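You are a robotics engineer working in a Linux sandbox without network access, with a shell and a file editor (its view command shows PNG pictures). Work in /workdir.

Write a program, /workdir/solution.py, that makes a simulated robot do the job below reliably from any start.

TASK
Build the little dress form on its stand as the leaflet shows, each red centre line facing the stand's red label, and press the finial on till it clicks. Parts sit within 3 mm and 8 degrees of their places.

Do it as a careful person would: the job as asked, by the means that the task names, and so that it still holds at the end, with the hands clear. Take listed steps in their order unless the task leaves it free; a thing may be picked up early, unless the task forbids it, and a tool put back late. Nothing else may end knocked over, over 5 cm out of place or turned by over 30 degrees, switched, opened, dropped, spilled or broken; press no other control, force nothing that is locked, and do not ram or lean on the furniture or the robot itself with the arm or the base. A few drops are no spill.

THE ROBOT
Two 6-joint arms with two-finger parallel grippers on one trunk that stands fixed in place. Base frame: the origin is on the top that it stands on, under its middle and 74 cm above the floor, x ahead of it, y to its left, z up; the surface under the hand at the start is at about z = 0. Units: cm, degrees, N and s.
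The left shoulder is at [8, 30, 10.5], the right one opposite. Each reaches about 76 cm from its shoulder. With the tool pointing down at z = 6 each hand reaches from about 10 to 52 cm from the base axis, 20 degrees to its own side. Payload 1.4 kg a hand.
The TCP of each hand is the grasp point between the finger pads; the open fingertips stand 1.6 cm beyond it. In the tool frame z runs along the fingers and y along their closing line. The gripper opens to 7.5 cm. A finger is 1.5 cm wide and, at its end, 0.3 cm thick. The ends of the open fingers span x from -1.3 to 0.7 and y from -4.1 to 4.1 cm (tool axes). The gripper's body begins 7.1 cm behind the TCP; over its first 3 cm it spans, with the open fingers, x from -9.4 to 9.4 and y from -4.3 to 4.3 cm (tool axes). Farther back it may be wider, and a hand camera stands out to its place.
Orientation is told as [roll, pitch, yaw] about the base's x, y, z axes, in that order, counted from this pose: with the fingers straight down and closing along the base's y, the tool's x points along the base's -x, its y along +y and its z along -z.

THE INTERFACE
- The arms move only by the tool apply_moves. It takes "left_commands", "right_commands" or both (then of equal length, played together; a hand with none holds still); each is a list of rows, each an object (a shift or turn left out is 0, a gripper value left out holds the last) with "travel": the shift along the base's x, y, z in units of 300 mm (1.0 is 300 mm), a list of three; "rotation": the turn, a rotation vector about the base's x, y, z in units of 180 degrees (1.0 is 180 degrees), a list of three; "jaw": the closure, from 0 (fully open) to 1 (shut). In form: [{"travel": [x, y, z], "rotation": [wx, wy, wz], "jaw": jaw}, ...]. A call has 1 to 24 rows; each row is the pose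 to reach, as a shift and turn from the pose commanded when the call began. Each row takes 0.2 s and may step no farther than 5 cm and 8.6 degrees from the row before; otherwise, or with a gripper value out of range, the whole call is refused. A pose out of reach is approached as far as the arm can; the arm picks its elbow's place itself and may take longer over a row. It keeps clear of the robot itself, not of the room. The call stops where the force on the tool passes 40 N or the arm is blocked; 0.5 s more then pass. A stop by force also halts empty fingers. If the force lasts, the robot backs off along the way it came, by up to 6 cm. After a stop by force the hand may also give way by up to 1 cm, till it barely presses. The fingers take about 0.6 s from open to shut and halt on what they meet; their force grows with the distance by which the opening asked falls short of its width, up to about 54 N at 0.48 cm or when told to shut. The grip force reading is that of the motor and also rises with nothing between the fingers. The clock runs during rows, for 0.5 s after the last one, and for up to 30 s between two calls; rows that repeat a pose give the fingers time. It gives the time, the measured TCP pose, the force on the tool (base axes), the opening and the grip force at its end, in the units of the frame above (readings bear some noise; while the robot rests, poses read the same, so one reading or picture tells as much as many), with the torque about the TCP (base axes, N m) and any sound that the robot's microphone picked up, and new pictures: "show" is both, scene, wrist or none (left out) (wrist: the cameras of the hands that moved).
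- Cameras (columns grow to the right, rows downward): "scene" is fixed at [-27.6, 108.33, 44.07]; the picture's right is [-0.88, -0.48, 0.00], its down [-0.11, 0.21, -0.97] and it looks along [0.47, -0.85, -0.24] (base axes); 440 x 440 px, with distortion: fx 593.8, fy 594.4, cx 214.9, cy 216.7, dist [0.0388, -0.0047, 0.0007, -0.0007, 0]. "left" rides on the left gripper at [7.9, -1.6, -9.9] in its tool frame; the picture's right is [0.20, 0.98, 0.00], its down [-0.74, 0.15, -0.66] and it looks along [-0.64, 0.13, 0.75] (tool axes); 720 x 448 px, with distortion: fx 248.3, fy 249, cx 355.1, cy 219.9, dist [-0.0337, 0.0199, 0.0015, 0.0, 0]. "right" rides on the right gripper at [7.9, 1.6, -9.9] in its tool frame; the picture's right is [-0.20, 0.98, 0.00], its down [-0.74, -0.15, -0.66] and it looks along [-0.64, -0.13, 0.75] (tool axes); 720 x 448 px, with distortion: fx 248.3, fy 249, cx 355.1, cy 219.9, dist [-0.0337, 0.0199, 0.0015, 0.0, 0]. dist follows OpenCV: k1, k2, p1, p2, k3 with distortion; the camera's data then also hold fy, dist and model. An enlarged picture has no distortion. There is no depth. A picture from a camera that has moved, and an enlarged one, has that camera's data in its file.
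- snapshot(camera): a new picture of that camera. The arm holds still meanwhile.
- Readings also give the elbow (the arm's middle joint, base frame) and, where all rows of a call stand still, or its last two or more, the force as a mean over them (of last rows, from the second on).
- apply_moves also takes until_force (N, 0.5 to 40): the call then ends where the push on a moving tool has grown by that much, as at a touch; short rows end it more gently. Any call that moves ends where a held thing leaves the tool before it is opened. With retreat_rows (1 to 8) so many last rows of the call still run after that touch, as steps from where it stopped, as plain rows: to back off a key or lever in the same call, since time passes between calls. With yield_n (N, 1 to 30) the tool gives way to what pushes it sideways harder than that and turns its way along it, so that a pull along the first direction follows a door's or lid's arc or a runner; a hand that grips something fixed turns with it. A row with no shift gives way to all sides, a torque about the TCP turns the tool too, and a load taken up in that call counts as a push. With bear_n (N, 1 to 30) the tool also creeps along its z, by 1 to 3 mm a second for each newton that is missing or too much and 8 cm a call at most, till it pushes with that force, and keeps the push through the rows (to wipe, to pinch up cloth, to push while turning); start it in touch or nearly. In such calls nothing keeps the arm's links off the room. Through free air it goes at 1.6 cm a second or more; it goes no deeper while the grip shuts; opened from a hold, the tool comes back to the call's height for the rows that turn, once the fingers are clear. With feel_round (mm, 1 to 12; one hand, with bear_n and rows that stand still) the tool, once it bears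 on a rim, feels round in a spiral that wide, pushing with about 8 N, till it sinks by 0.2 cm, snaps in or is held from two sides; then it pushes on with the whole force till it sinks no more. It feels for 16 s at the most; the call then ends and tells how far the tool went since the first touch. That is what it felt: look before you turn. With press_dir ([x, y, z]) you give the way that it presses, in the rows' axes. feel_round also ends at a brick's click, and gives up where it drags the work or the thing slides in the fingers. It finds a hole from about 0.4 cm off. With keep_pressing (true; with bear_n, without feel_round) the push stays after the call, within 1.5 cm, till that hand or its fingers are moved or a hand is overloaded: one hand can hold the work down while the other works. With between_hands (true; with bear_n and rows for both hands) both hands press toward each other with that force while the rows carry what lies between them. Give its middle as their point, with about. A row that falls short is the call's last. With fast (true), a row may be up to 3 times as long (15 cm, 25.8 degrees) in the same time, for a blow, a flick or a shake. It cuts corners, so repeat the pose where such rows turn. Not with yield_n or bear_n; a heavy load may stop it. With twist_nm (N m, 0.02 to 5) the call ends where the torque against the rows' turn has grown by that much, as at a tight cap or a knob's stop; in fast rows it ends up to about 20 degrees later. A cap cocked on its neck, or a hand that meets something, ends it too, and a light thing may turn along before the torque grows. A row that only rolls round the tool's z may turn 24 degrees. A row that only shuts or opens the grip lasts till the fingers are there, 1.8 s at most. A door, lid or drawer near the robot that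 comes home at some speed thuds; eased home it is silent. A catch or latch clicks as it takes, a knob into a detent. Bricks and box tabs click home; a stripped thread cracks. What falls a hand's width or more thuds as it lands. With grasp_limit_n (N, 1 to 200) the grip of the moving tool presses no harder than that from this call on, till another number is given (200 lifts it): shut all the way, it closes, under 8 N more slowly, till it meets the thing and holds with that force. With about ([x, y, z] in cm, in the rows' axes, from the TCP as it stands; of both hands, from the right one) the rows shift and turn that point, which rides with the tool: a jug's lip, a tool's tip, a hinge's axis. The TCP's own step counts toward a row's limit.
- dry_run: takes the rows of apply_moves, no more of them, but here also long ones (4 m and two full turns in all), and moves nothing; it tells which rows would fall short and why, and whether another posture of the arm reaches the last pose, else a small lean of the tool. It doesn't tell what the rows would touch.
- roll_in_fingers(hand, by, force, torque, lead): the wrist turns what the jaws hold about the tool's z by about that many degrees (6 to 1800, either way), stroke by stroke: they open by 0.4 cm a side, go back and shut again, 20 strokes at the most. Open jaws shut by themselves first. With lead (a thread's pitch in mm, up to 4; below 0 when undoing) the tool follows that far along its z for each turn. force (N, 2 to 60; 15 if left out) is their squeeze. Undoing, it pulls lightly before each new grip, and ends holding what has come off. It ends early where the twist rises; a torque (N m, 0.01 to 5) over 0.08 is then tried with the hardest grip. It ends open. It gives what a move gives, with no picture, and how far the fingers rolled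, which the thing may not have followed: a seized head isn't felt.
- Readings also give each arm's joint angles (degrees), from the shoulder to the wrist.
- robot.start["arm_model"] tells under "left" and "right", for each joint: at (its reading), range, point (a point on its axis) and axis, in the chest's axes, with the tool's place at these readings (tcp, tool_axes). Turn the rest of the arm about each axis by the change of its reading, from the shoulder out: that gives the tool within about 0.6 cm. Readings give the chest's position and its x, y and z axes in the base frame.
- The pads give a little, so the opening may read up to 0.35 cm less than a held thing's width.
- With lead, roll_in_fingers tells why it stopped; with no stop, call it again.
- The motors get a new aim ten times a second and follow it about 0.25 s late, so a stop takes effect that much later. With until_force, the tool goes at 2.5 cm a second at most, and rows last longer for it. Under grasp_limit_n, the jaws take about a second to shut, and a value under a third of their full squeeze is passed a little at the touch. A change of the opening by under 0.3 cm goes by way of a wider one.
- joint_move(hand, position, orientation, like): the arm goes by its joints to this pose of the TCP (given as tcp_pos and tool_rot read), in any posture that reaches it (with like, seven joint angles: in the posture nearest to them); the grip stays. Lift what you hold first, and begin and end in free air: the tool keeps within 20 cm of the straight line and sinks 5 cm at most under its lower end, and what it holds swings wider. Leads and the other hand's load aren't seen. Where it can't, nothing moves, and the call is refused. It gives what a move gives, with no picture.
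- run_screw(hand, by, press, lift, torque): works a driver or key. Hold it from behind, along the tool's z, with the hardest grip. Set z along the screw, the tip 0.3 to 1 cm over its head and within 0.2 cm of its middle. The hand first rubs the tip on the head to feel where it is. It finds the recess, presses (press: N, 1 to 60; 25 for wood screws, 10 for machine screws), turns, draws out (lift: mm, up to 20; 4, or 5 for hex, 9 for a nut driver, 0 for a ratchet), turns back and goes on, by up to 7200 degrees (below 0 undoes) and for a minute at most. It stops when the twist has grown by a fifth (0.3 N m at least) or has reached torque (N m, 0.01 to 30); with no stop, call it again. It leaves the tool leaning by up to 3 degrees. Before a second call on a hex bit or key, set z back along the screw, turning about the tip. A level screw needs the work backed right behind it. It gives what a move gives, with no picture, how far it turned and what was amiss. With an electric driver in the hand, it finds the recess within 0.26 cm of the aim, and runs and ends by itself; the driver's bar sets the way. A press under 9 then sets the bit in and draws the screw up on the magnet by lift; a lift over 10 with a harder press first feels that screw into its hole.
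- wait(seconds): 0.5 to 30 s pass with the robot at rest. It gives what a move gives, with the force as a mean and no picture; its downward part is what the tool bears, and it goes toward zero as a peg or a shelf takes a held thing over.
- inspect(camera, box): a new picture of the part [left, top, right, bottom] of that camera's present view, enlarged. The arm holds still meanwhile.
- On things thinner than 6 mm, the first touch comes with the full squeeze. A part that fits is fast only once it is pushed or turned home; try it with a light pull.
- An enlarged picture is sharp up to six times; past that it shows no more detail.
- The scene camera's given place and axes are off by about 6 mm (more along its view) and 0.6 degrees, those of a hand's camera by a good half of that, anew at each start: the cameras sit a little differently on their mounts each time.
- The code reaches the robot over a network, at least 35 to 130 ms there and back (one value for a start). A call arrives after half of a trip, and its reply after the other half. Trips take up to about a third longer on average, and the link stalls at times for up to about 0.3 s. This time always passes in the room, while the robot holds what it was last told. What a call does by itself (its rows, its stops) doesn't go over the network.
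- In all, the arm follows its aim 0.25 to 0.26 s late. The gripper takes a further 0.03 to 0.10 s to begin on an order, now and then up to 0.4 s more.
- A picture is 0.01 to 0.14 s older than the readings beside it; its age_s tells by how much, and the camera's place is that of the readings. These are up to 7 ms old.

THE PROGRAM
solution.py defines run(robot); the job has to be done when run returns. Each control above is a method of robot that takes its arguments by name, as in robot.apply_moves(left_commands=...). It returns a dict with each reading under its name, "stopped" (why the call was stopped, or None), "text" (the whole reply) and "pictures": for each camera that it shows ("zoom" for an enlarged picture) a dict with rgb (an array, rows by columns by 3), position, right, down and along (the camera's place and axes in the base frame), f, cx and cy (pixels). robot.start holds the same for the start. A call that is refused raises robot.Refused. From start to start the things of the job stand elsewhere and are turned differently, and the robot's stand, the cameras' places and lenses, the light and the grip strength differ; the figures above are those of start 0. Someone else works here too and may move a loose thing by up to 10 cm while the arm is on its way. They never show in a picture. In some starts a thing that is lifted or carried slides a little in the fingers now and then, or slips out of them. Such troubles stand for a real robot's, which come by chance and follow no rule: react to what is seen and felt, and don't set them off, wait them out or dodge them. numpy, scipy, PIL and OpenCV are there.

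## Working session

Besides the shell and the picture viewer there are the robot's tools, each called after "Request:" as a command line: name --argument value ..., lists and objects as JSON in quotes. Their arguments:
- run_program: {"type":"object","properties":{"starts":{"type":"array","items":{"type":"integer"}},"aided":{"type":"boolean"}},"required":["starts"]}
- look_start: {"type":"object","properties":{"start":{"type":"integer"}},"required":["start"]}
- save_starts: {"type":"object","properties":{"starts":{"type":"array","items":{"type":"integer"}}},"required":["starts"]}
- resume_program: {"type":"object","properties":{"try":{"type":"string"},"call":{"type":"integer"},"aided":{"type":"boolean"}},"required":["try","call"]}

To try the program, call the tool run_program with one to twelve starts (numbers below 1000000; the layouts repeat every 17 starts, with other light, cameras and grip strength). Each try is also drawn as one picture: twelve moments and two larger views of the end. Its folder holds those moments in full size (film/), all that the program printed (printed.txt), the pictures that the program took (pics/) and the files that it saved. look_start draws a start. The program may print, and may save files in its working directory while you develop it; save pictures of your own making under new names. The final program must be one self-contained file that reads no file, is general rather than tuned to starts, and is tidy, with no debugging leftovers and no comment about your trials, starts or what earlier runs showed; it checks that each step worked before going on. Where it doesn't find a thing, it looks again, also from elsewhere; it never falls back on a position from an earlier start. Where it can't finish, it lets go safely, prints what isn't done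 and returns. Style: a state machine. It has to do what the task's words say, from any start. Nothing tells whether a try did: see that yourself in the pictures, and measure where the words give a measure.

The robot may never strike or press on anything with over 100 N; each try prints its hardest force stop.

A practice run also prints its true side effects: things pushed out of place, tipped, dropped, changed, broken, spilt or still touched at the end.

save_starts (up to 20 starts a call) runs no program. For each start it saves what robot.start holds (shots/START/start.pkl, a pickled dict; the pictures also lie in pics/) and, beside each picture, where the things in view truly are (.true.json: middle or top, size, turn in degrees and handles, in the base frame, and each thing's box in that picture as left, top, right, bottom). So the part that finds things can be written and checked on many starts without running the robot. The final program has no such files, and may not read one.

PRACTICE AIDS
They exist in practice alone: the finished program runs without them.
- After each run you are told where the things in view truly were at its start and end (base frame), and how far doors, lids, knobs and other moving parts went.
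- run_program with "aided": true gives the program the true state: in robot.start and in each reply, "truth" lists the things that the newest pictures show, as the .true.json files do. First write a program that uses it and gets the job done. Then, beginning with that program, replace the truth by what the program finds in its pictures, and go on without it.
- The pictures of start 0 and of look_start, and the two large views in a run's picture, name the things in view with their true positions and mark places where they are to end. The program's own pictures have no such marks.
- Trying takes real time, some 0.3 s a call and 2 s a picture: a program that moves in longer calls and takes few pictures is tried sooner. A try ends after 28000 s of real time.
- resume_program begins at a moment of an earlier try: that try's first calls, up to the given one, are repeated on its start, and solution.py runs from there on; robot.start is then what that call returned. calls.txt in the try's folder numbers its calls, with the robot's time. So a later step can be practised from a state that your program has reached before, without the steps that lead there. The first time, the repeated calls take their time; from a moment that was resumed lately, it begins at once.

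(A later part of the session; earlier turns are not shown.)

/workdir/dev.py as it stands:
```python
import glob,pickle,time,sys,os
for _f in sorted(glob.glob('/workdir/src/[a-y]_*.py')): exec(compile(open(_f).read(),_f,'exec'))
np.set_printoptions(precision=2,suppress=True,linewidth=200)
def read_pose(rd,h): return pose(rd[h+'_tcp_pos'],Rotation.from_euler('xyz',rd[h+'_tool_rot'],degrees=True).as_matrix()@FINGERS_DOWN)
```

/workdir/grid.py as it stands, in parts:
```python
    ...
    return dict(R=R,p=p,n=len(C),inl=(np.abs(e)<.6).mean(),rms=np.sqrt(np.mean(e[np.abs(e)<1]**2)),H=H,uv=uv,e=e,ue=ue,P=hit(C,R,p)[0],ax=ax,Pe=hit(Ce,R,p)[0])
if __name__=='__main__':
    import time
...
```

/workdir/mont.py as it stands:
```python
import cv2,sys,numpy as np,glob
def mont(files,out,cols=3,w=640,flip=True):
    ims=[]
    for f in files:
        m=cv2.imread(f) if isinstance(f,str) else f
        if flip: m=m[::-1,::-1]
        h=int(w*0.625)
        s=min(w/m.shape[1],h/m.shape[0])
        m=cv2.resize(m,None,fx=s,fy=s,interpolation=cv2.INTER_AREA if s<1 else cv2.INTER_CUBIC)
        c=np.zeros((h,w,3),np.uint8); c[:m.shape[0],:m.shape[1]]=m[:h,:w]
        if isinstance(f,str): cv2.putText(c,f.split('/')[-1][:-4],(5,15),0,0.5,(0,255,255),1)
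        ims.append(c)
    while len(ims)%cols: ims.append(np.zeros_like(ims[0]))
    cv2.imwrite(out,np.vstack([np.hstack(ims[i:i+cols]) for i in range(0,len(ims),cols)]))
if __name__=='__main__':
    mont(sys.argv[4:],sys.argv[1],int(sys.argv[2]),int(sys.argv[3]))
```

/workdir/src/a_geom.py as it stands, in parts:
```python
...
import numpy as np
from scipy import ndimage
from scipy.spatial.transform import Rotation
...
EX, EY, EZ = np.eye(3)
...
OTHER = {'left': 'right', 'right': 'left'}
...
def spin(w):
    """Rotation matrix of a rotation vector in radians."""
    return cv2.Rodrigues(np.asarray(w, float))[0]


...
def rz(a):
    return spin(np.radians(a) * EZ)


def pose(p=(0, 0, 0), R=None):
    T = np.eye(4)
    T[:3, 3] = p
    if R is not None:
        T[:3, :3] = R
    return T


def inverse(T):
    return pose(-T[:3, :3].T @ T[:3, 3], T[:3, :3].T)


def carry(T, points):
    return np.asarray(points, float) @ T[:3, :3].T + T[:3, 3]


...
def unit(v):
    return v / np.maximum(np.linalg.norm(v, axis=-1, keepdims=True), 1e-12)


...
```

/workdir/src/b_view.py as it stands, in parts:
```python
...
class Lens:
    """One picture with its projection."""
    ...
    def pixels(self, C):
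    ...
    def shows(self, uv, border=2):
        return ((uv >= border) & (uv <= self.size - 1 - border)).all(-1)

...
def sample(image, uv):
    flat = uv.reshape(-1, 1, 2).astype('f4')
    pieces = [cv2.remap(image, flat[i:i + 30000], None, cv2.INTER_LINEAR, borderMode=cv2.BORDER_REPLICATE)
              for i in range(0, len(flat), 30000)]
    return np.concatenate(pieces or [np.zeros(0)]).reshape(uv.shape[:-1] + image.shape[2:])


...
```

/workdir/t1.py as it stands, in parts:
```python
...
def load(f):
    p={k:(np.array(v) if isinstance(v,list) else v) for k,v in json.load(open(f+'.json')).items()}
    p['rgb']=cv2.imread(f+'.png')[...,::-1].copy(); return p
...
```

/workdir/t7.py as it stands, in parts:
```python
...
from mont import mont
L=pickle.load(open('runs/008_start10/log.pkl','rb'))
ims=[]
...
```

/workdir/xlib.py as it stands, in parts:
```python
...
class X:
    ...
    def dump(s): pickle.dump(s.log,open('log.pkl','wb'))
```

View /workdir/v/a.png

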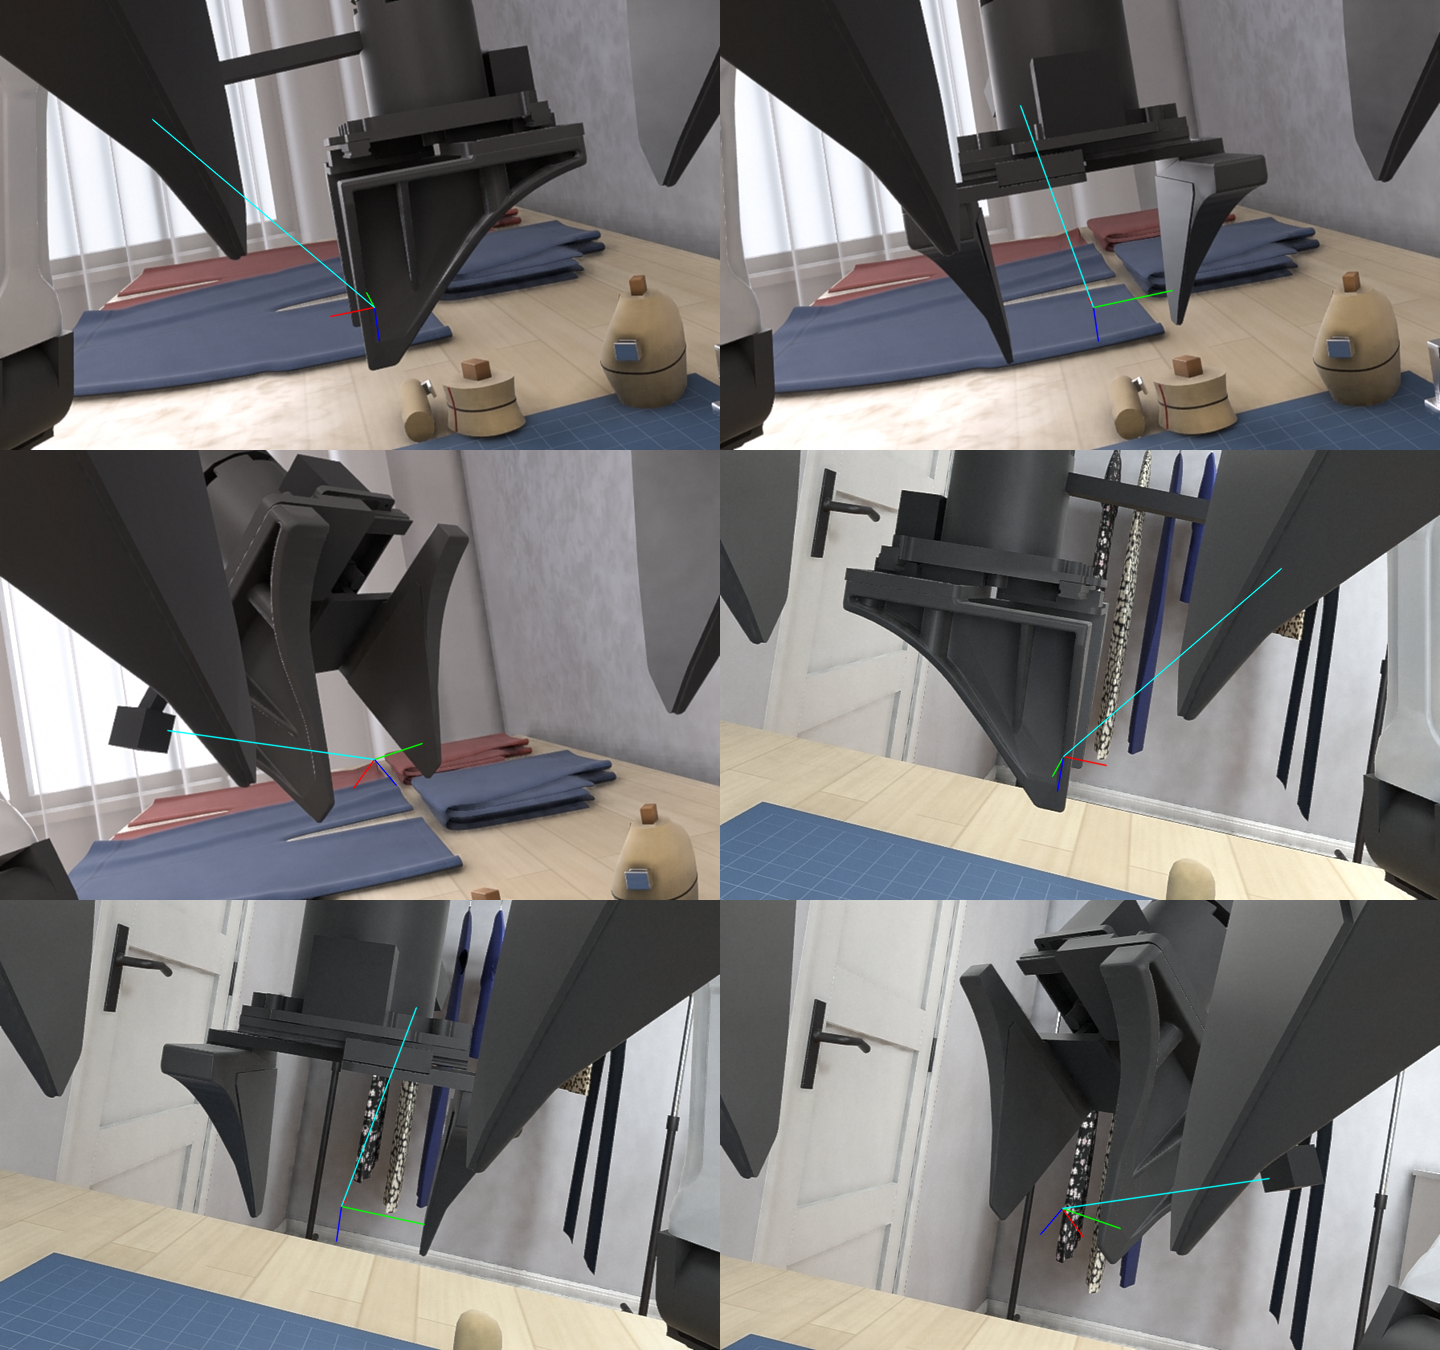

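```bash
cd /workdir; cat > t8.py <<'E'
from dev import *
L=pickle.load(open('runs/008_start10/log.pkl','rb'))
def rectify(pic,M,o,a,b,ra,rb,s,gamma=.6,step=1):
    lens=Lens(pic); A,B=np.meshgrid(np.arange(*ra,1/s),np.arange(*rb,1/s))
    P=np.array(o,float)+A[...,None]*np.array(a,float)+B[...,None]*np.array(b,float)
    uv=lens.pixels(carry(M,P)).astype('f4'); im=cv2.remap(pic['rgb'],uv[...,0],uv[...,1],cv2.INTER_CUBIC)[...,::-1]
    im=(255*(im/255)**gamma).astype('u1').copy()
    for x in np.arange(np.ceil(ra[0]),ra[1],step):
        cv2.putText(im,'%g'%x,(int((x-ra[0])*s)-6,12),0,.4,(0,255,255),1)
        for y in np.arange(np.ceil(rb[0]),rb[1],step): cv2.drawMarker(im,(int((x-ra[0])*s),int((y-rb[0])*s)),(0,0,255),0,4)
    for y in np.arange(np.ceil(rb[0]),rb[1],step): cv2.putText(im,'%g'%y,(0,int((y-rb[0])*s)+4),0,.4,(0,255,255),1)
    return im
if __name__=='__main__':
    G=[l for l in L if l['tag']=='gripper']; ims=[]
    for i,o,a,ra in((0,[0,-3.75,0],EX,(-12,5)),(3,[0,3.75,0],EX,(-12,5)),(1,[0,0,0],EY,(-8.5,8.5)),(4,[0,0,0],EY,(-8.5,8.5))):
        l=G[i]; ims.append(rectify(l['zooms'][0][1],inverse(l['T'])@l['tools'][OTHER[l['h']]],o,a,EZ,ra,(-12,3),42))
    cv2.imwrite('v/a.png',np.vstack([np.hstack(ims[:2]),np.hstack(ims[2:])]))
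E
python3 t8.py
```

```text
(no output)
```

View /workdir/v/a.png

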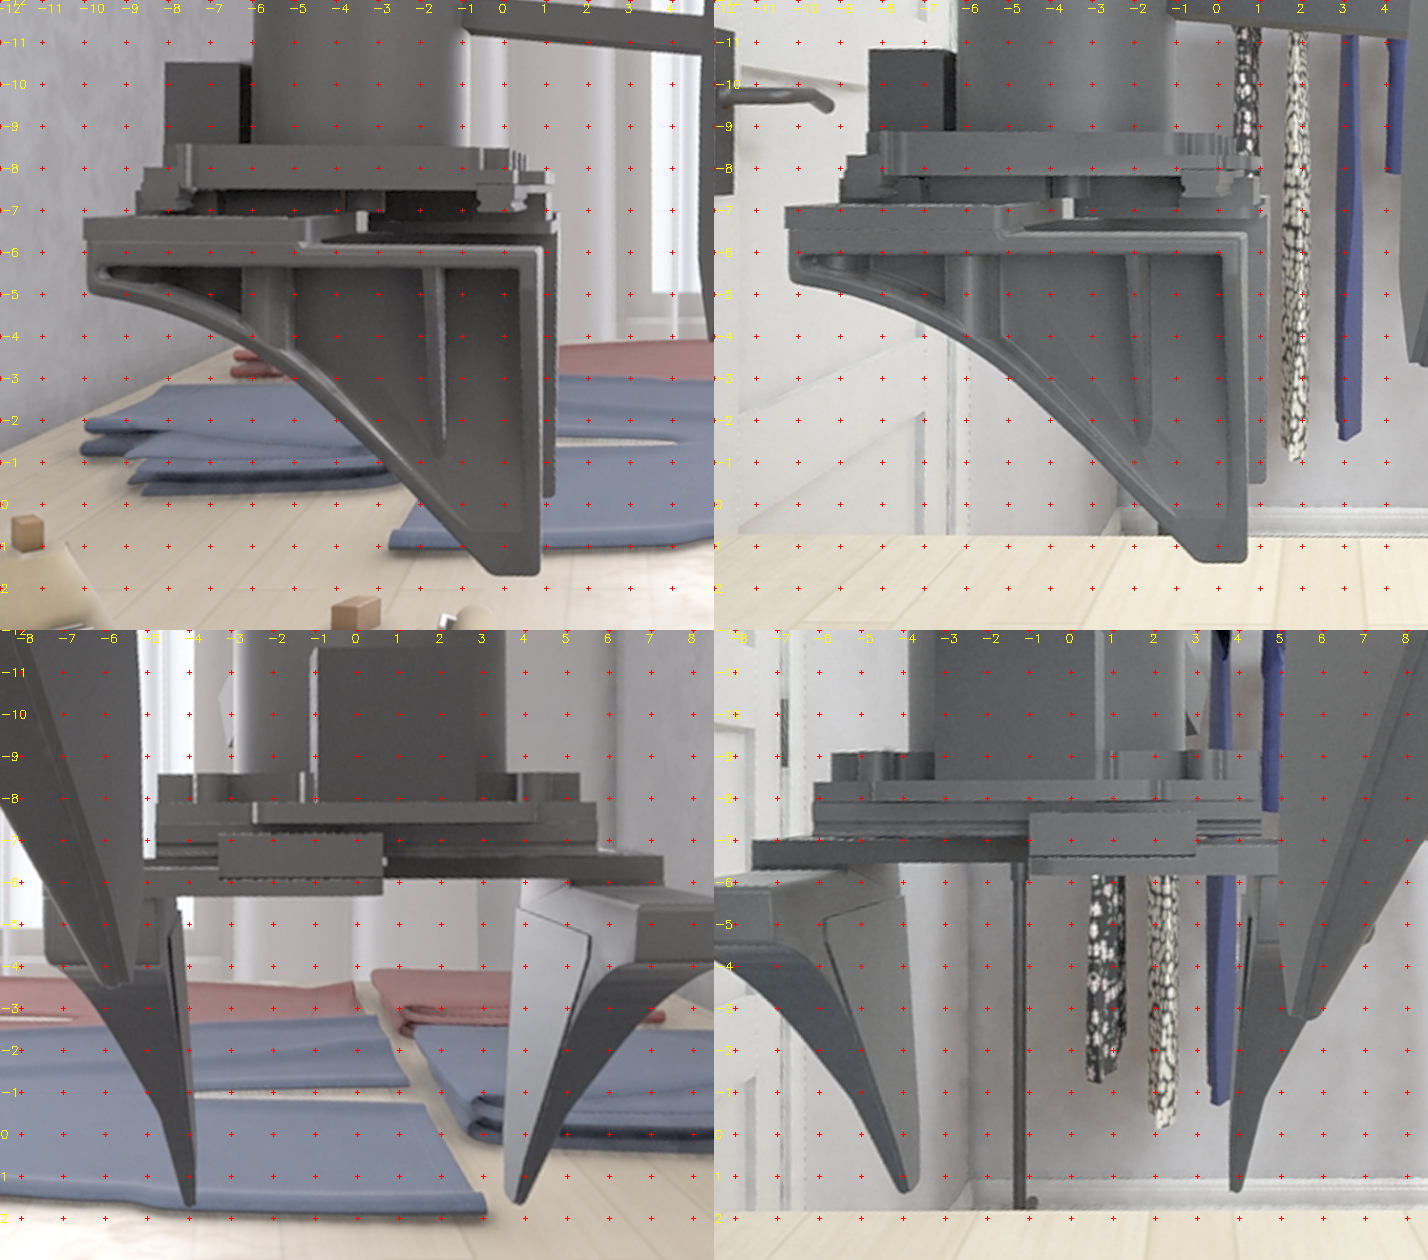

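```bash
cd /workdir; sed -i 's/^from scipy import ndimage$/from scipy import ndimage\nfrom scipy.spatial import ConvexHull/' src/a_geom.py; cat > src/c_shape.py <<'E'

# ---------------------------------------------------------------- shapes

CLOTH, WOOD, METAL, DARK, RED, BLACK = range(6)
STEP = 0.12


def along_line(a, b):
    n = max(1, int(round(np.linalg.norm(np.subtract(b, a)) / STEP)))
    return np.array(a, float) + np.outer((np.arange(n) + 0.5) / n, np.subtract(b, a))


class Creases:
    """Sharp edges: points, tangents and the normals of the two faces that meet there."""

    def __init__(self, points, tangents, first, second, paint):
        self.points, self.paint = points, paint
        self.tangents, self.first, self.second = (np.broadcast_to(v, points.shape) for v in (tangents, first, second))

    def outline(self, eye):
        ray = unit(self.points - eye)
        a, b = -(self.first * ray).sum(1), -(self.second * ray).sum(1)
        seen = np.maximum(a, b) > 0.06
        N = unit(np.cross(self.tangents[seen], ray[seen]))
        N *= np.where((N * (self.first + self.second)[seen]).sum(1) < 0, -1, 1)[:, None]
        return self.points[seen], N, np.minimum(a, b)[seen] < 0.06


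def joined(creases):
    return Creases(*(np.concatenate([getattr(c, name) for c in creases])
                     for name in ('points', 'tangents', 'first', 'second')), creases[0].paint)


class Block:
    """A convex solid."""

    def __init__(self, corners, paint, drawn=None):
        corners = np.array(corners, float)
        hull = ConvexHull(corners)
        self.planes = np.unique(hull.equations.round(5), axis=0)
        self.paint = paint
        creases, skin = [], [corners]
        for i, j in ((i, j) for i, near in enumerate(hull.neighbors) for j in near if i < j):
            a, b = corners[np.intersect1d(hull.simplices[i], hull.simplices[j])]
            points = along_line(a, b)
            skin.append(points[1::3])
            if hull.equations[i, :3] @ hull.equations[j, :3] < 0.9:
                points = points[drawn(points)] if drawn else points
                creases.append(Creases(points, unit(b - a), hull.equations[i, :3], hull.equations[j, :3], paint))
        self.edges = [joined(creases)]
        self.skin = np.concatenate(skin)

    def hides(self, P, eye):
        height = P @ self.planes[:, :3].T + self.planes[:, 3] + 0.02
        rate = (eye - P) @ self.planes[:, :3].T
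        t = -height / np.where(np.abs(rate) < 1e-9, 1e-9, rate)
        return np.where(rate < 0, t, 0).max(1).clip(0) < np.where(rate >= 0, t, 1).min(1).clip(None, 1)

    def gap(self, P):
        return (P @ self.planes[:, :3].T + self.planes[:, 3]).max(1)


def box(half_x, half_y, low, high, paint, x=0.0, y=0.0):
    return Block(list(itertools.product((x - half_x, x + half_x), (y - half_y, y + half_y), (low, high))), paint)


def opening(half_x, half_y, z, facing, paint, x=0.0):
    """The rim of a rectangular hole in a level face."""
    corners = np.array([[x - half_x, -half_y, z], [x + half_x, -half_y, z], [x + half_x, half_y, z], [x - half_x, half_y, z]])
    return joined([Creases(along_line(a, b), unit(b - a), facing * EZ, facing * EZ, paint)
                   for a, b in zip(corners, np.roll(corners, -1, 0))])


def oval(a, b, angles, power=2.0):
    c, s = np.cos(angles), np.sin(angles)
    return np.sign(c) * np.abs(c) ** (2 / power) * a, np.sign(s) * np.abs(s) ** (2 / power) * b


def ring(a, b, z, facing, paint, x=0.0, y=0.0, power=2.0, wall=True):
    """The edge of a level oval face or hole."""
    fine = np.c_[(*oval(a, b, np.linspace(0, 2 * np.pi, 721), power), np.zeros(721))] + [x, y, z]
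    length = np.r_[0, np.cumsum(np.linalg.norm(np.diff(fine, axis=0), axis=1))]
    marks = np.linspace(0, length[-1], max(16, int(length[-1] / STEP)), endpoint=False)
    points = np.stack([np.interp(marks, length, column) for column in fine.T], 1)
    tangents = unit(np.roll(points, -1, 0) - np.roll(points, 1, 0))
    return Creases(points, tangents, facing * EZ, np.cross(tangents, EZ) if wall else facing * EZ, paint)


class Loft:
    """A solid through level ovals: rows of height, half width, half depth and shift in x and y."""

    def __init__(self, rows, paint, power=2.0, rims=(True, True)):
        rows = np.array([list(row) + [0] * (5 - len(row)) for row in rows], float)
        self.rows, self.paint, self.power = rows, paint, power
        length = np.r_[0, np.cumsum(np.linalg.norm(np.diff(rows[:, :2], axis=0), axis=1))]
        count = max(4, int(length[-1] / STEP))
        z, a, b, x, y = (np.interp((np.arange(count) + 0.5) / count * length[-1], length, column)[:, None] for column in rows.T)
        around = int(np.clip(rows[:, 1:3].max() * 24, 32, 96))
        u, v = oval(a, b, np.linspace(0, 2 * np.pi, around, endpoint=False), power)
        self.mesh = np.stack([u + x, v + y, z + 0 * u], -1)
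        self.normals = unit(np.cross(np.roll(self.mesh, -1, 1) - np.roll(self.mesh, 1, 1), np.gradient(self.mesh, axis=0)))
        self.offsets = (self.mesh * self.normals).sum(-1)
        ends = [ring(r[1], r[2], r[0], facing, paint, r[3], r[4], power) for r, facing in ((rows[0], -1), (rows[-1], 1))]
        self.edges = [self] + [end for end, drawn in zip(ends, rims) if drawn]
        self.skin = np.concatenate([self.mesh[2::4, ::4].reshape(-1, 3)] + [end.points[::3] for end in ends])
        self.low, self.high = self.skin.min(0) - 0.05, self.skin.max(0) + 0.05

    def outline(self, eye):
        facing = self.normals @ eye - self.offsets
        points, normals = [], []
        for axis in (0, 1):
            beyond = np.roll(facing, -1, axis)
            crossed = facing * beyond < 0
            if axis == 0:
                crossed[-1] = False
            t = (facing[crossed] / (facing - beyond)[crossed])[:, None]
            points.append(self.mesh[crossed] * (1 - t) + np.roll(self.mesh, -1, axis)[crossed] * t)
            normals.append(self.normals[crossed] * (1 - t) + np.roll(self.normals, -1, axis)[crossed] * t)
        points = np.concatenate(points)
        return points, unit(np.concatenate(normals)), np.ones(len(points), bool)

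    def gap(self, P):
        z = P[..., 2]
        a, b, x, y = (np.interp(z, self.rows[:, 0], column) for column in self.rows.T[1:])
        u, v = np.abs(P[..., 0] - x), np.abs(P[..., 1] - y)
        level = ((u / a) ** self.power + (v / b) ** self.power) ** (1 / self.power) + 1e-6
        aside = np.maximum(np.hypot(u, v) * (1 - 1 / level), (level - 1) * np.minimum(a, b))
        return np.maximum(aside, np.maximum(self.rows[0, 0] - z, z - self.rows[-1, 0]))

    def hides(self, P, eye):
        D = eye - P
        D = np.where(np.abs(D) < 1e-9, 1e-9, D)
        a, b = (self.low - P) / D, (self.high - P) / D
        enter, leave = np.minimum(a, b).max(1).clip(0), np.maximum(a, b).min(1).clip(None, 1)
        hidden = enter < leave
        t = enter[hidden, None] + (leave - enter)[hidden, None] * np.linspace(0.01, 0.99, 18) ** 1.4
        hidden[hidden] = (self.gap(P[hidden, None] + t[..., None] * D[hidden, None]) < -0.03).any(1)
        return hidden

    def front_line(self, low, high):
        z = np.linspace(low, high, 12)
        return np.c_[0 * z, np.interp(z, self.rows[:, 0], self.rows[:, 4] - self.rows[:, 2]), z]

    def girth(self, z):
        a, b, x, y = (np.interp(z, self.rows[:, 0], column) for column in self.rows.T[1:])
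        u, v = oval(a, b, np.linspace(0, 2 * np.pi, 49), self.power)
        return np.c_[u + x, v + y, z + 0 * u]


class Wires:
    """Thin round rods or tapes along polylines."""

    def __init__(self, lines, radius, paint):
        pieces = [(a, b) for line in lines for a, b in zip(np.array(line, float), np.array(line, float)[1:])]
        points = [along_line(a, b)[::2] for a, b in pieces]
        self.tangents = np.concatenate([np.tile(unit(b - a), (len(p), 1)) for (a, b), p in zip(pieces, points)])
        self.points, self.radius, self.paint = np.concatenate(points), radius, paint

    def outline(self, eye):
        ray = unit(self.points - eye)
        N = unit(np.cross(self.tangents, ray))
        N, points = np.r_[N, -N], np.r_[self.points, self.points]
        return points + self.radius * N, N, np.zeros(len(N), bool)


class Shape:
    """Solids that hide and collide, and further lines that only show."""

    def __init__(self, solids, lines=(), bulk=None):
        self.solids = list(solids)
        self.edges = [edge for solid in solids for edge in solid.edges] + list(lines)
        self.bulk = list(bulk or solids)
        self.skin = np.concatenate([solid.skin for solid in self.bulk])
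        self.middle = (self.skin.min(0) + self.skin.max(0)) / 2
        self.radius = np.linalg.norm(self.skin - self.middle, axis=1).max()

    def hides(self, P, eye):
        hidden = np.zeros(len(P), bool)
        ray = unit(P - eye)
        near = np.linalg.norm(np.cross(self.middle - eye, ray), axis=1) < self.radius
        for solid in self.solids if near.any() else ():
            hidden[near] |= solid.hides(P[near], eye)
        return hidden

    def outline(self, eye):
        """Visible edge points, their normals across the line of sight, paint, and whether the shape ends there."""
        parts = [(*edge.outline(eye), edge.paint) for edge in self.edges]
        P, N, rim = (np.concatenate([part[i] for part in parts]) for i in range(3))
        paint = np.concatenate([np.full(len(part[0]), part[3]) for part in parts])
        seen = ~self.hides(P, eye)
        return P[seen], N[seen], paint[seen], rim[seen]

    def gap(self, P):
        return np.min([solid.gap(P) for solid in self.bulk], 0)

E
cat > shapes_dev.py <<'E'
from dev import *
def section(p,zs,front=True,band=True):
    rows=[(z*p['h'],p['a%d'%i],p['b%d'%i],0,p.get('y%d'%i,0)) for i,z in enumerate(zs)]
    body=Loft(rows,CLOTH,p['pw'])
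    lines=[Wires([body.front_line(0.05,p['h']-0.05)-[0,p['ro'],0]],p['rr'],RED)]
    if band: lines.append(Wires([body.girth(p['bz'])*[1.005,1.008,1]],p['br'],BLACK))
    return body,lines
def prof(a,b,y=None):
    d={}
    for i,(u,v) in enumerate(zip(a,b)):
        d['a%d'%i]=u; d['b%d'%i]=v
        if y is not None and i>0: d['y%d'%i]=y
    return d
ZS=dict(hip=[0,.17,.35,.52,.69,.85,1],waist=[0,.25,.5,.75,1],bust=[0,.15,.3,.45,.6,.72,.82,.9,.96,1],neck=[0,.12,.3,.6,1])
def hip(p):
    b,l=section(p,ZS['hip']); return Shape([b,box(p['tx'],p['ty'],p['h'],p['top'],WOOD)],l)
def waist(p):
    b,l=section(p,ZS['waist']); return Shape([b,box(p['tx'],p['ty'],p['h'],p['top'],WOOD)],l)
def bust(p):
    b,l=section(p,ZS['bust']); S=[b,box(p['tx'],p['ty'],p['h'],p['top'],WOOD)]
    for s in(-1,1):
        S.append(box(p['lx'],p['ly'],p['l0'],p['l1'],METAL,s*p['lc'])); l.append(opening(p['ox'],p['oy'],p['l1'],1,METAL,s*p['oc']))
    return Shape(S,l)
def neck(p):
    b,l=section(p,ZS['neck'],band=False)
    return Shape([b,Loft([(p['h'],p['r'],p['r']),(p['top']-p['c'],p['r'],p['r']),(p['top'],p['r2'],p['r2'])],METAL)],l)
AZ=[0,.8,2,3.5,5,6,6.5,6.9,7.1,7.2]
def arm(p):
    b=Loft([(z,p['a%d'%i],p['b%d'%i],p.get('x%d'%i,0)) for i,z in enumerate(AZ)],CLOTH,rims=(True,False))
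    return Shape([b,box((p['hx']-.5)/2,p['hy'],p['h0'],p['h1'],METAL,-(p['hx']+.5)/2),box(p['tx'],p['ty'],p['t0'],p['h0'],METAL,-p['tc'])])
def plate(p): return Shape([Loft([(0,p['r'],p['r']),(p['h'],p['r'],p['r'])],METAL)],[ring(p['o'],p['o'],p['h'],1,METAL,wall=False),ring(p['o'],p['o'],0,-1,METAL,wall=False)])
def finial(p): return Shape([Loft([(0,p['r0'],p['r0'])]+[(p['z%d'%i],p['r%d'%i],p['r%d'%i]) for i in range(1,8)],WOOD,rims=(True,False))])
def pole(p): return Shape([box(p['w'],p['w'],0,p['c0'],METAL),box(p['c'],p['c'],p['c0'],p['c1'],METAL),box(p['u'],p['u'],p['c1'],p['top'],METAL)])
def holder(p): return Shape([box(p['x'],p['y'],0,p['h'],WOOD)],[opening(p['o'],p['o'],p['h'],1,WOOD)])
def stand(p):
    return Shape([Loft([(0,p['a0'],p['b0']),(p['z1'],p['a1'],p['b1']),(p['z2'],p['a2'],p['b2'])],DARK,p['pw'],rims=(True,False)),box(p['s'],p['s'],p['z2'],p['top'],DARK),box(p['lx'],p['ly'],p['z2'],p['lz'],RED,0,p['lc'])],[opening(p['o'],p['o'],p['top'],1,DARK)])
def cage(p):
    t=np.linspace(0,2*np.pi,17); lo=np.c_[p['a0']*np.cos(t),p['b0']*np.sin(t),0*t+p['z0']]; hi=np.c_[p['a1']*np.cos(t),p['b1']*np.sin(t),0*t+p['z1']]
    return Shape([box(p['hub'],p['hub'],p['h0'],p['h1'],METAL)],[opening(p['o'],p['o'],p['h1'],1,METAL),Wires([lo,hi],p['r'],METAL),Wires([[lo[i],hi[i]] for i in range(0,16,2)],p['r2'],METAL),Wires([[[0,0,p['sz']],[*hi[i,:2],p['sz']]] for i in range(0,16,4)],p['r3'],METAL)],bulk=[Loft([(0,4.4,2.8),(3.1,4.3,2.7)],METAL)])
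INIT=dict(
 hip=dict(h=5.8,pw=2,ro=0,rr=.08,bz=2.2,br=.05,tx=1.3,ty=.6,top=6.8,**prof([4.2,4.4,4.45,4.4,4.2,3.9,3.6],[2.6,2.75,2.8,2.75,2.65,2.5,2.3])),
 waist=dict(h=3.4,pw=2,ro=0,rr=.08,bz=1.8,br=.05,tx=1.3,ty=.6,top=4.4,**prof([3.6,3.3,3.15,3.2,3.4],[2.35,2.15,2.05,2.1,2.2])),
 bust=dict(h=7.4,pw=2,ro=0,rr=.08,bz=2.5,br=.05,tx=.65,ty=.5,top=8.4,lx=.45,ly=.85,l0=4,l1=5.3,lc=4.65,ox=.25,oy=.62,oc=4.65,**prof([3.4,3.75,4.05,4.2,4.25,4.2,3.9,3.2,2.3,1.65],[2.2,2.6,2.85,2.8,2.6,2.35,2.1,1.8,1.55,1.35],0)),
 neck=dict(h=2.5,pw=2,ro=0,rr=.08,r=.28,r2=.18,c=.2,top=3.9,**prof([1.65,1.5,1.4,1.33,1.25],[1.35,1.28,1.22,1.18,1.15])),
 arm=dict(hx=1.95,hy=.5,h0=5.6,h1=5.9,tx=.14,ty=.5,t0=4.6,tc=1.8,**prof([.9,.95,1,1.03,1.05,1.05,.95,.7,.45,.2],[1.1,1.15,1.2,1.3,1.35,1.35,1.2,.9,.6,.25])),
 plate=dict(r=1.5,h=.8,o=.4),
 finial=dict(r0=.9,z1=.75,r1=.9,z2=1.1,r2=.6,z3=1.5,r3=.9,z4=1.9,r4=1.15,z5=2.4,r5=1.15,z6=2.85,r6=.7,z7=3.0,r7=.15),
 pole=dict(w=.55,c0=6.6,c1=7.1,c=.9,u=.5,top=9.6),
 holder=dict(x=2.1,y=2.1,h=2.2,o=.65),
 stand=dict(a0=5.8,b0=4.65,z1=.7,a1=5.8,b1=4.65,z2=1.0,a2=5.4,b2=4.3,pw=3,s=1.05,top=4,lx=2.2,ly=.7,lz=1.1,lc=-3.2,o=.6),
 cage=dict(a0=4.25,b0=2.65,z0=.15,a1=4.15,b1=2.6,z1=2.8,hub=1.15,h0=2.4,h1=3.0,o=.6,r=.14,r2=.1,r3=.1,sz=2.75))
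E
cat > fitshape.py <<'E'
from shapes_dev import *
import json
from scipy.spatial import cKDTree
from mont import mont
NAMES=dict(hip='hip',waist='waist',bust='bust',neck='neck s',arm='arm',plate='plate',finial='finial',pole='pole',holder='pole',stand='small form',cage='cage')
RUNS=sorted(glob.glob('runs/00[789]*/log.pkl')+glob.glob('runs/01*/log.pkl'))
def truth_pose(kind,t):
    if kind=='holder': return pose([*t['centre'][:2],.6],rz(t['yaw']))
    off=[ARMOFF,0,0] if kind=='arm' else [0,0,0]
    return pose(np.r_[t['centre'][:2],max(t['foot_top_z'][0],.6) if t['foot_top_z'][0]>.3 else 0]+rz(t['yaw'])@off,rz(t['yaw']+(ARMYAW if kind=='arm' else 0)))
ARMOFF=float(os.environ.get('AO',.45)); ARMYAW=float(os.environ.get('AY',0))
def gather(kind):
    G={}
    for f in RUNS[:2]:
        for l in pickle.load(open(f,'rb')):
            if NAMES[kind] not in l['tag'] or l['cov'] is None: continue
            z=l['zooms'][0][1]; lens=Lens(z)
            ts=[t for t in l['truth'] if NAMES[kind] in t['name']]
            if not ts: continue
            t=min(ts,key=lambda t:np.linalg.norm(lens.pixels(carry(inverse(l['T']),t['centre']))-lens.size/2))
            if t['tilt']>1: continue
            g=G.setdefault((f,tuple(t['centre'])),dict(T=truth_pose(kind,t),views=[]))
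            for _,z in l['zooms']: g['views'].append((Lens(z),l['T']))
    return list(G.values())
def search(lens,M,P,N,rng):
    u=lens.pixels(carry(M,P)); d=(lens.pixels(carry(M,P+.01*N))-u)/.01; sc=np.linalg.norm(d,axis=1); d=d/sc[:,None]
    K=int(np.clip(rng*np.median(sc),3,60)); s=np.arange(-K-1,K+2.)
    im=cv2.GaussianBlur(lens.rgb.astype('f4'),(0,0),1.0); t=d[:,::-1]*[-1,1]
    pr=sum(sample(im,u[:,None]+s[None,:,None]*d[:,None]+k*t[:,None]) for k in(-2,0,2))/3
    g=np.linalg.norm(pr[:,2:]-pr[:,:-2],axis=2)/2/(pr.mean((1,2))[:,None]+15)
    j=(np.minimum(g,.08+g*.2)*np.exp(-.5*(s[1:-1]/K*1.5)**2))[:,1:-1].argmax(1)+1; i=np.arange(len(j))
    for _ in range(2): j=np.clip(j+(g[i,j+1]>g[i,j])*1-((g[i,j-1]>g[i,j])&(g[i,j+1]<=g[i,j])),1,g.shape[1]-2)
    a,b,c=g[i,j-1],g[i,j],g[i,j+1]; off=np.clip(.5*(a-c)/np.minimum(a+c-2*b,-1e-9),-.5,.5)
    return (j-K+off)/sc,np.clip(b/.08,0,1)**2*(b>.012)*lens.shows(u,K)
def fit(kind,p,fixed=(),sched=(.4,.4,.3,.2,.2,.12,.12,.08,.08,.06),G=None,free6=False):
    G=G or gather(kind); make=globals()[kind]; keys=[k for k in p if k not in fixed]; p0=dict(p); p=dict(p)
    for rng in sched:
        S=make(p); Sd=[make({**p,k:p[k]+.004}) for k in keys]; n=len(keys); J=[];E=[];W=[]
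        for gi,g in enumerate(G):
            for lens,C in g['views']:
                M=inverse(C)@g['T']; eye=inverse(M)[:3,3]; j=[];Ps=[];Ns=[]
                for ei,edge in enumerate(S.edges):
                    P,N,_=edge.outline(eye); k=~S.hides(P,eye); P,N=P[k],N[k]
                    if not len(P): continue
                    cols=[]
                    for S2 in Sd:
                        P2,N2,_=S2.edges[ei].outline(eye)
                        if not len(P2): cols.append(np.zeros(len(P))); continue
                        _,idx=cKDTree(np.c_[P2,N2*.3]).query(np.c_[P,N*.3]); cols.append(np.clip(((P2[idx]-P)*(N+N2[idx])/2).sum(1)/.004,-3,3))
                    j.append(np.array(cols).T.reshape(len(P),n)); Ps.append(P); Ns.append(N)
                P,N=np.concatenate(Ps),np.concatenate(Ns); e,w=search(lens,M,P,N,rng)
                jp=np.zeros((len(P),6*len(G))); jp[:,6*gi:6*gi+6]=np.c_[np.cross(P,N),N]
                J.append(np.c_[np.concatenate(j),jp]);E.append(e);W.append(w)
        J,E,W=map(np.concatenate,(J,E,W)); d=np.zeros(J.shape[1])
        reg=np.r_[[.3]*n,np.tile([1,1,1,.1,.1,.1] if free6 else [1e7,1e7,1,.1,.1,1e7],len(G))]; back=np.r_[[p0[k]-p[k] for k in keys],np.zeros(6*len(G))]
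        for _ in range(6):
            r=E-J@d; w=W/(1+(r/(rng*.3))**2)**2; H=(J.T*w)@J; d=np.linalg.solve(H+np.diag(reg+1),(J.T*w)@E+reg*back)
        for k,v in zip(keys,d): p[k]+=v
        for gi,g in enumerate(G): x=d[n+6*gi:n+6*gi+6]; g['T']=g['T']@pose(x[3:],spin(x[:3]))
    print(kind,'views',sum(len(g['views']) for g in G),'inl %.2f'%((W*(np.abs(r)<.02)).sum()/W.sum()),' '.join('%s=%.3f'%(k,v) for k,v in p.items()))
    return p,G
def draw(S,lens,M):
    im=lens.rgb[...,::-1].copy(); P,N,_,_=S.outline(inverse(M)[:3,3])
    for u in lens.pixels(carry(M,P)):
        if lens.shows(u): cv2.circle(im,(int(u[0]*16),int(u[1]*16)),18,(0,255,0),-1,cv2.LINE_AA,4)
    return im
if __name__=='__main__':
    PP=json.load(open('shapes.json')) if os.path.exists('shapes.json') else {}
    ims=[]
    for kind in sys.argv[1:]:
        p,G=fit(kind,INIT[kind]); PP[kind]=p; S=globals()[kind](p)
        V=[(l,inverse(C)@g['T']) for g in G for l,C in g['views']]
        ims+=[draw(S,*V[i]) for i in np.linspace(0,len(V)-1,int(os.environ.get('NV',2))).astype(int)]
    json.dump(PP,open('shapes.json','w')); mont(ims,'v/a.png',3,600)
E
time python3 fitshape.py hip waist bust neck arm finial
```

```text
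hip views 6 inl 0.70 h=5.657 pw=2.429 ro=-0.022 rr=0.054 bz=2.281 br=0.000 tx=1.186 ty=0.573 top=6.818 a0=4.268 b0=2.713 a1=4.327 b1=2.776 a2=4.433 b2=2.951 a3=4.482 b3=3.039 a4=4.298 b4=2.893 a5=4.006 b5=2.522 a6=3.643 b6=2.376
waist views 6 inl 0.56 h=3.227 pw=2.352 ro=-0.034 rr=0.083 bz=1.716 br=0.000 tx=1.190 ty=0.610 top=4.447 a0=3.637 b0=2.299 a1=3.399 b1=2.223 a2=3.165 b2=2.121 a3=3.261 b3=2.181 a4=3.422 b4=2.336
bust views 12 inl 0.63 h=7.237 pw=2.334 ro=-0.046 rr=0.097 bz=2.775 br=0.000 tx=0.669 ty=0.445 top=8.400 lx=0.432 ly=0.787 l0=4.041 l1=5.200 lc=4.668 ox=0.200 oy=0.774 oc=4.674 a0=3.414 b0=2.404 a1=3.695 b1=2.640 y1=-0.077 a2=3.866 b2=3.106 y2=-0.190 a3=4.104 b3=3.133 y3=-0.186 a4=4.255 b4=2.703 y4=-0.074 a5=4.364 b5=2.320 y5=0.020 a6=4.023 b6=1.994 y6=0.048 a7=3.139 b7=1.715 y7=0.039 a8=2.192 b8=1.517 y8=-0.040 a9=1.590 b9=1.367 y9=0.032
neck views 5 inl 0.73 h=2.429 pw=2.030 ro=-0.021 rr=0.001 r=0.296 r2=0.180 c=0.197 top=3.877 a0=1.636 b0=1.391 a1=1.522 b1=1.368 a2=1.411 b2=1.343 a3=1.329 b3=1.306 a4=1.299 b4=1.300
arm views 11 inl 0.61 hx=1.866 hy=0.486 h0=5.799 h1=6.035 tx=0.112 ty=0.493 t0=4.625 tc=1.706 a0=0.968 b0=1.114 a1=1.039 b1=1.176 a2=1.107 b2=1.217 a3=1.072 b3=1.272 a4=1.046 b4=1.335 a5=1.002 b5=1.355 a6=0.822 b6=1.231 a7=0.541 b7=0.908 a8=0.360 b8=0.538 a9=0.201 b9=0.247
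finial views 4 inl 0.89 r0=0.881 z1=0.783 r1=0.914 z2=1.141 r2=0.647 z3=1.498 r3=1.022 z4=1.754 r4=1.162 z5=2.483 r5=1.137 z6=2.839 r6=0.700 z7=3.011 r7=0.097
real	0m26.072s
user	0m28.103s
sys	0m0.925s
```

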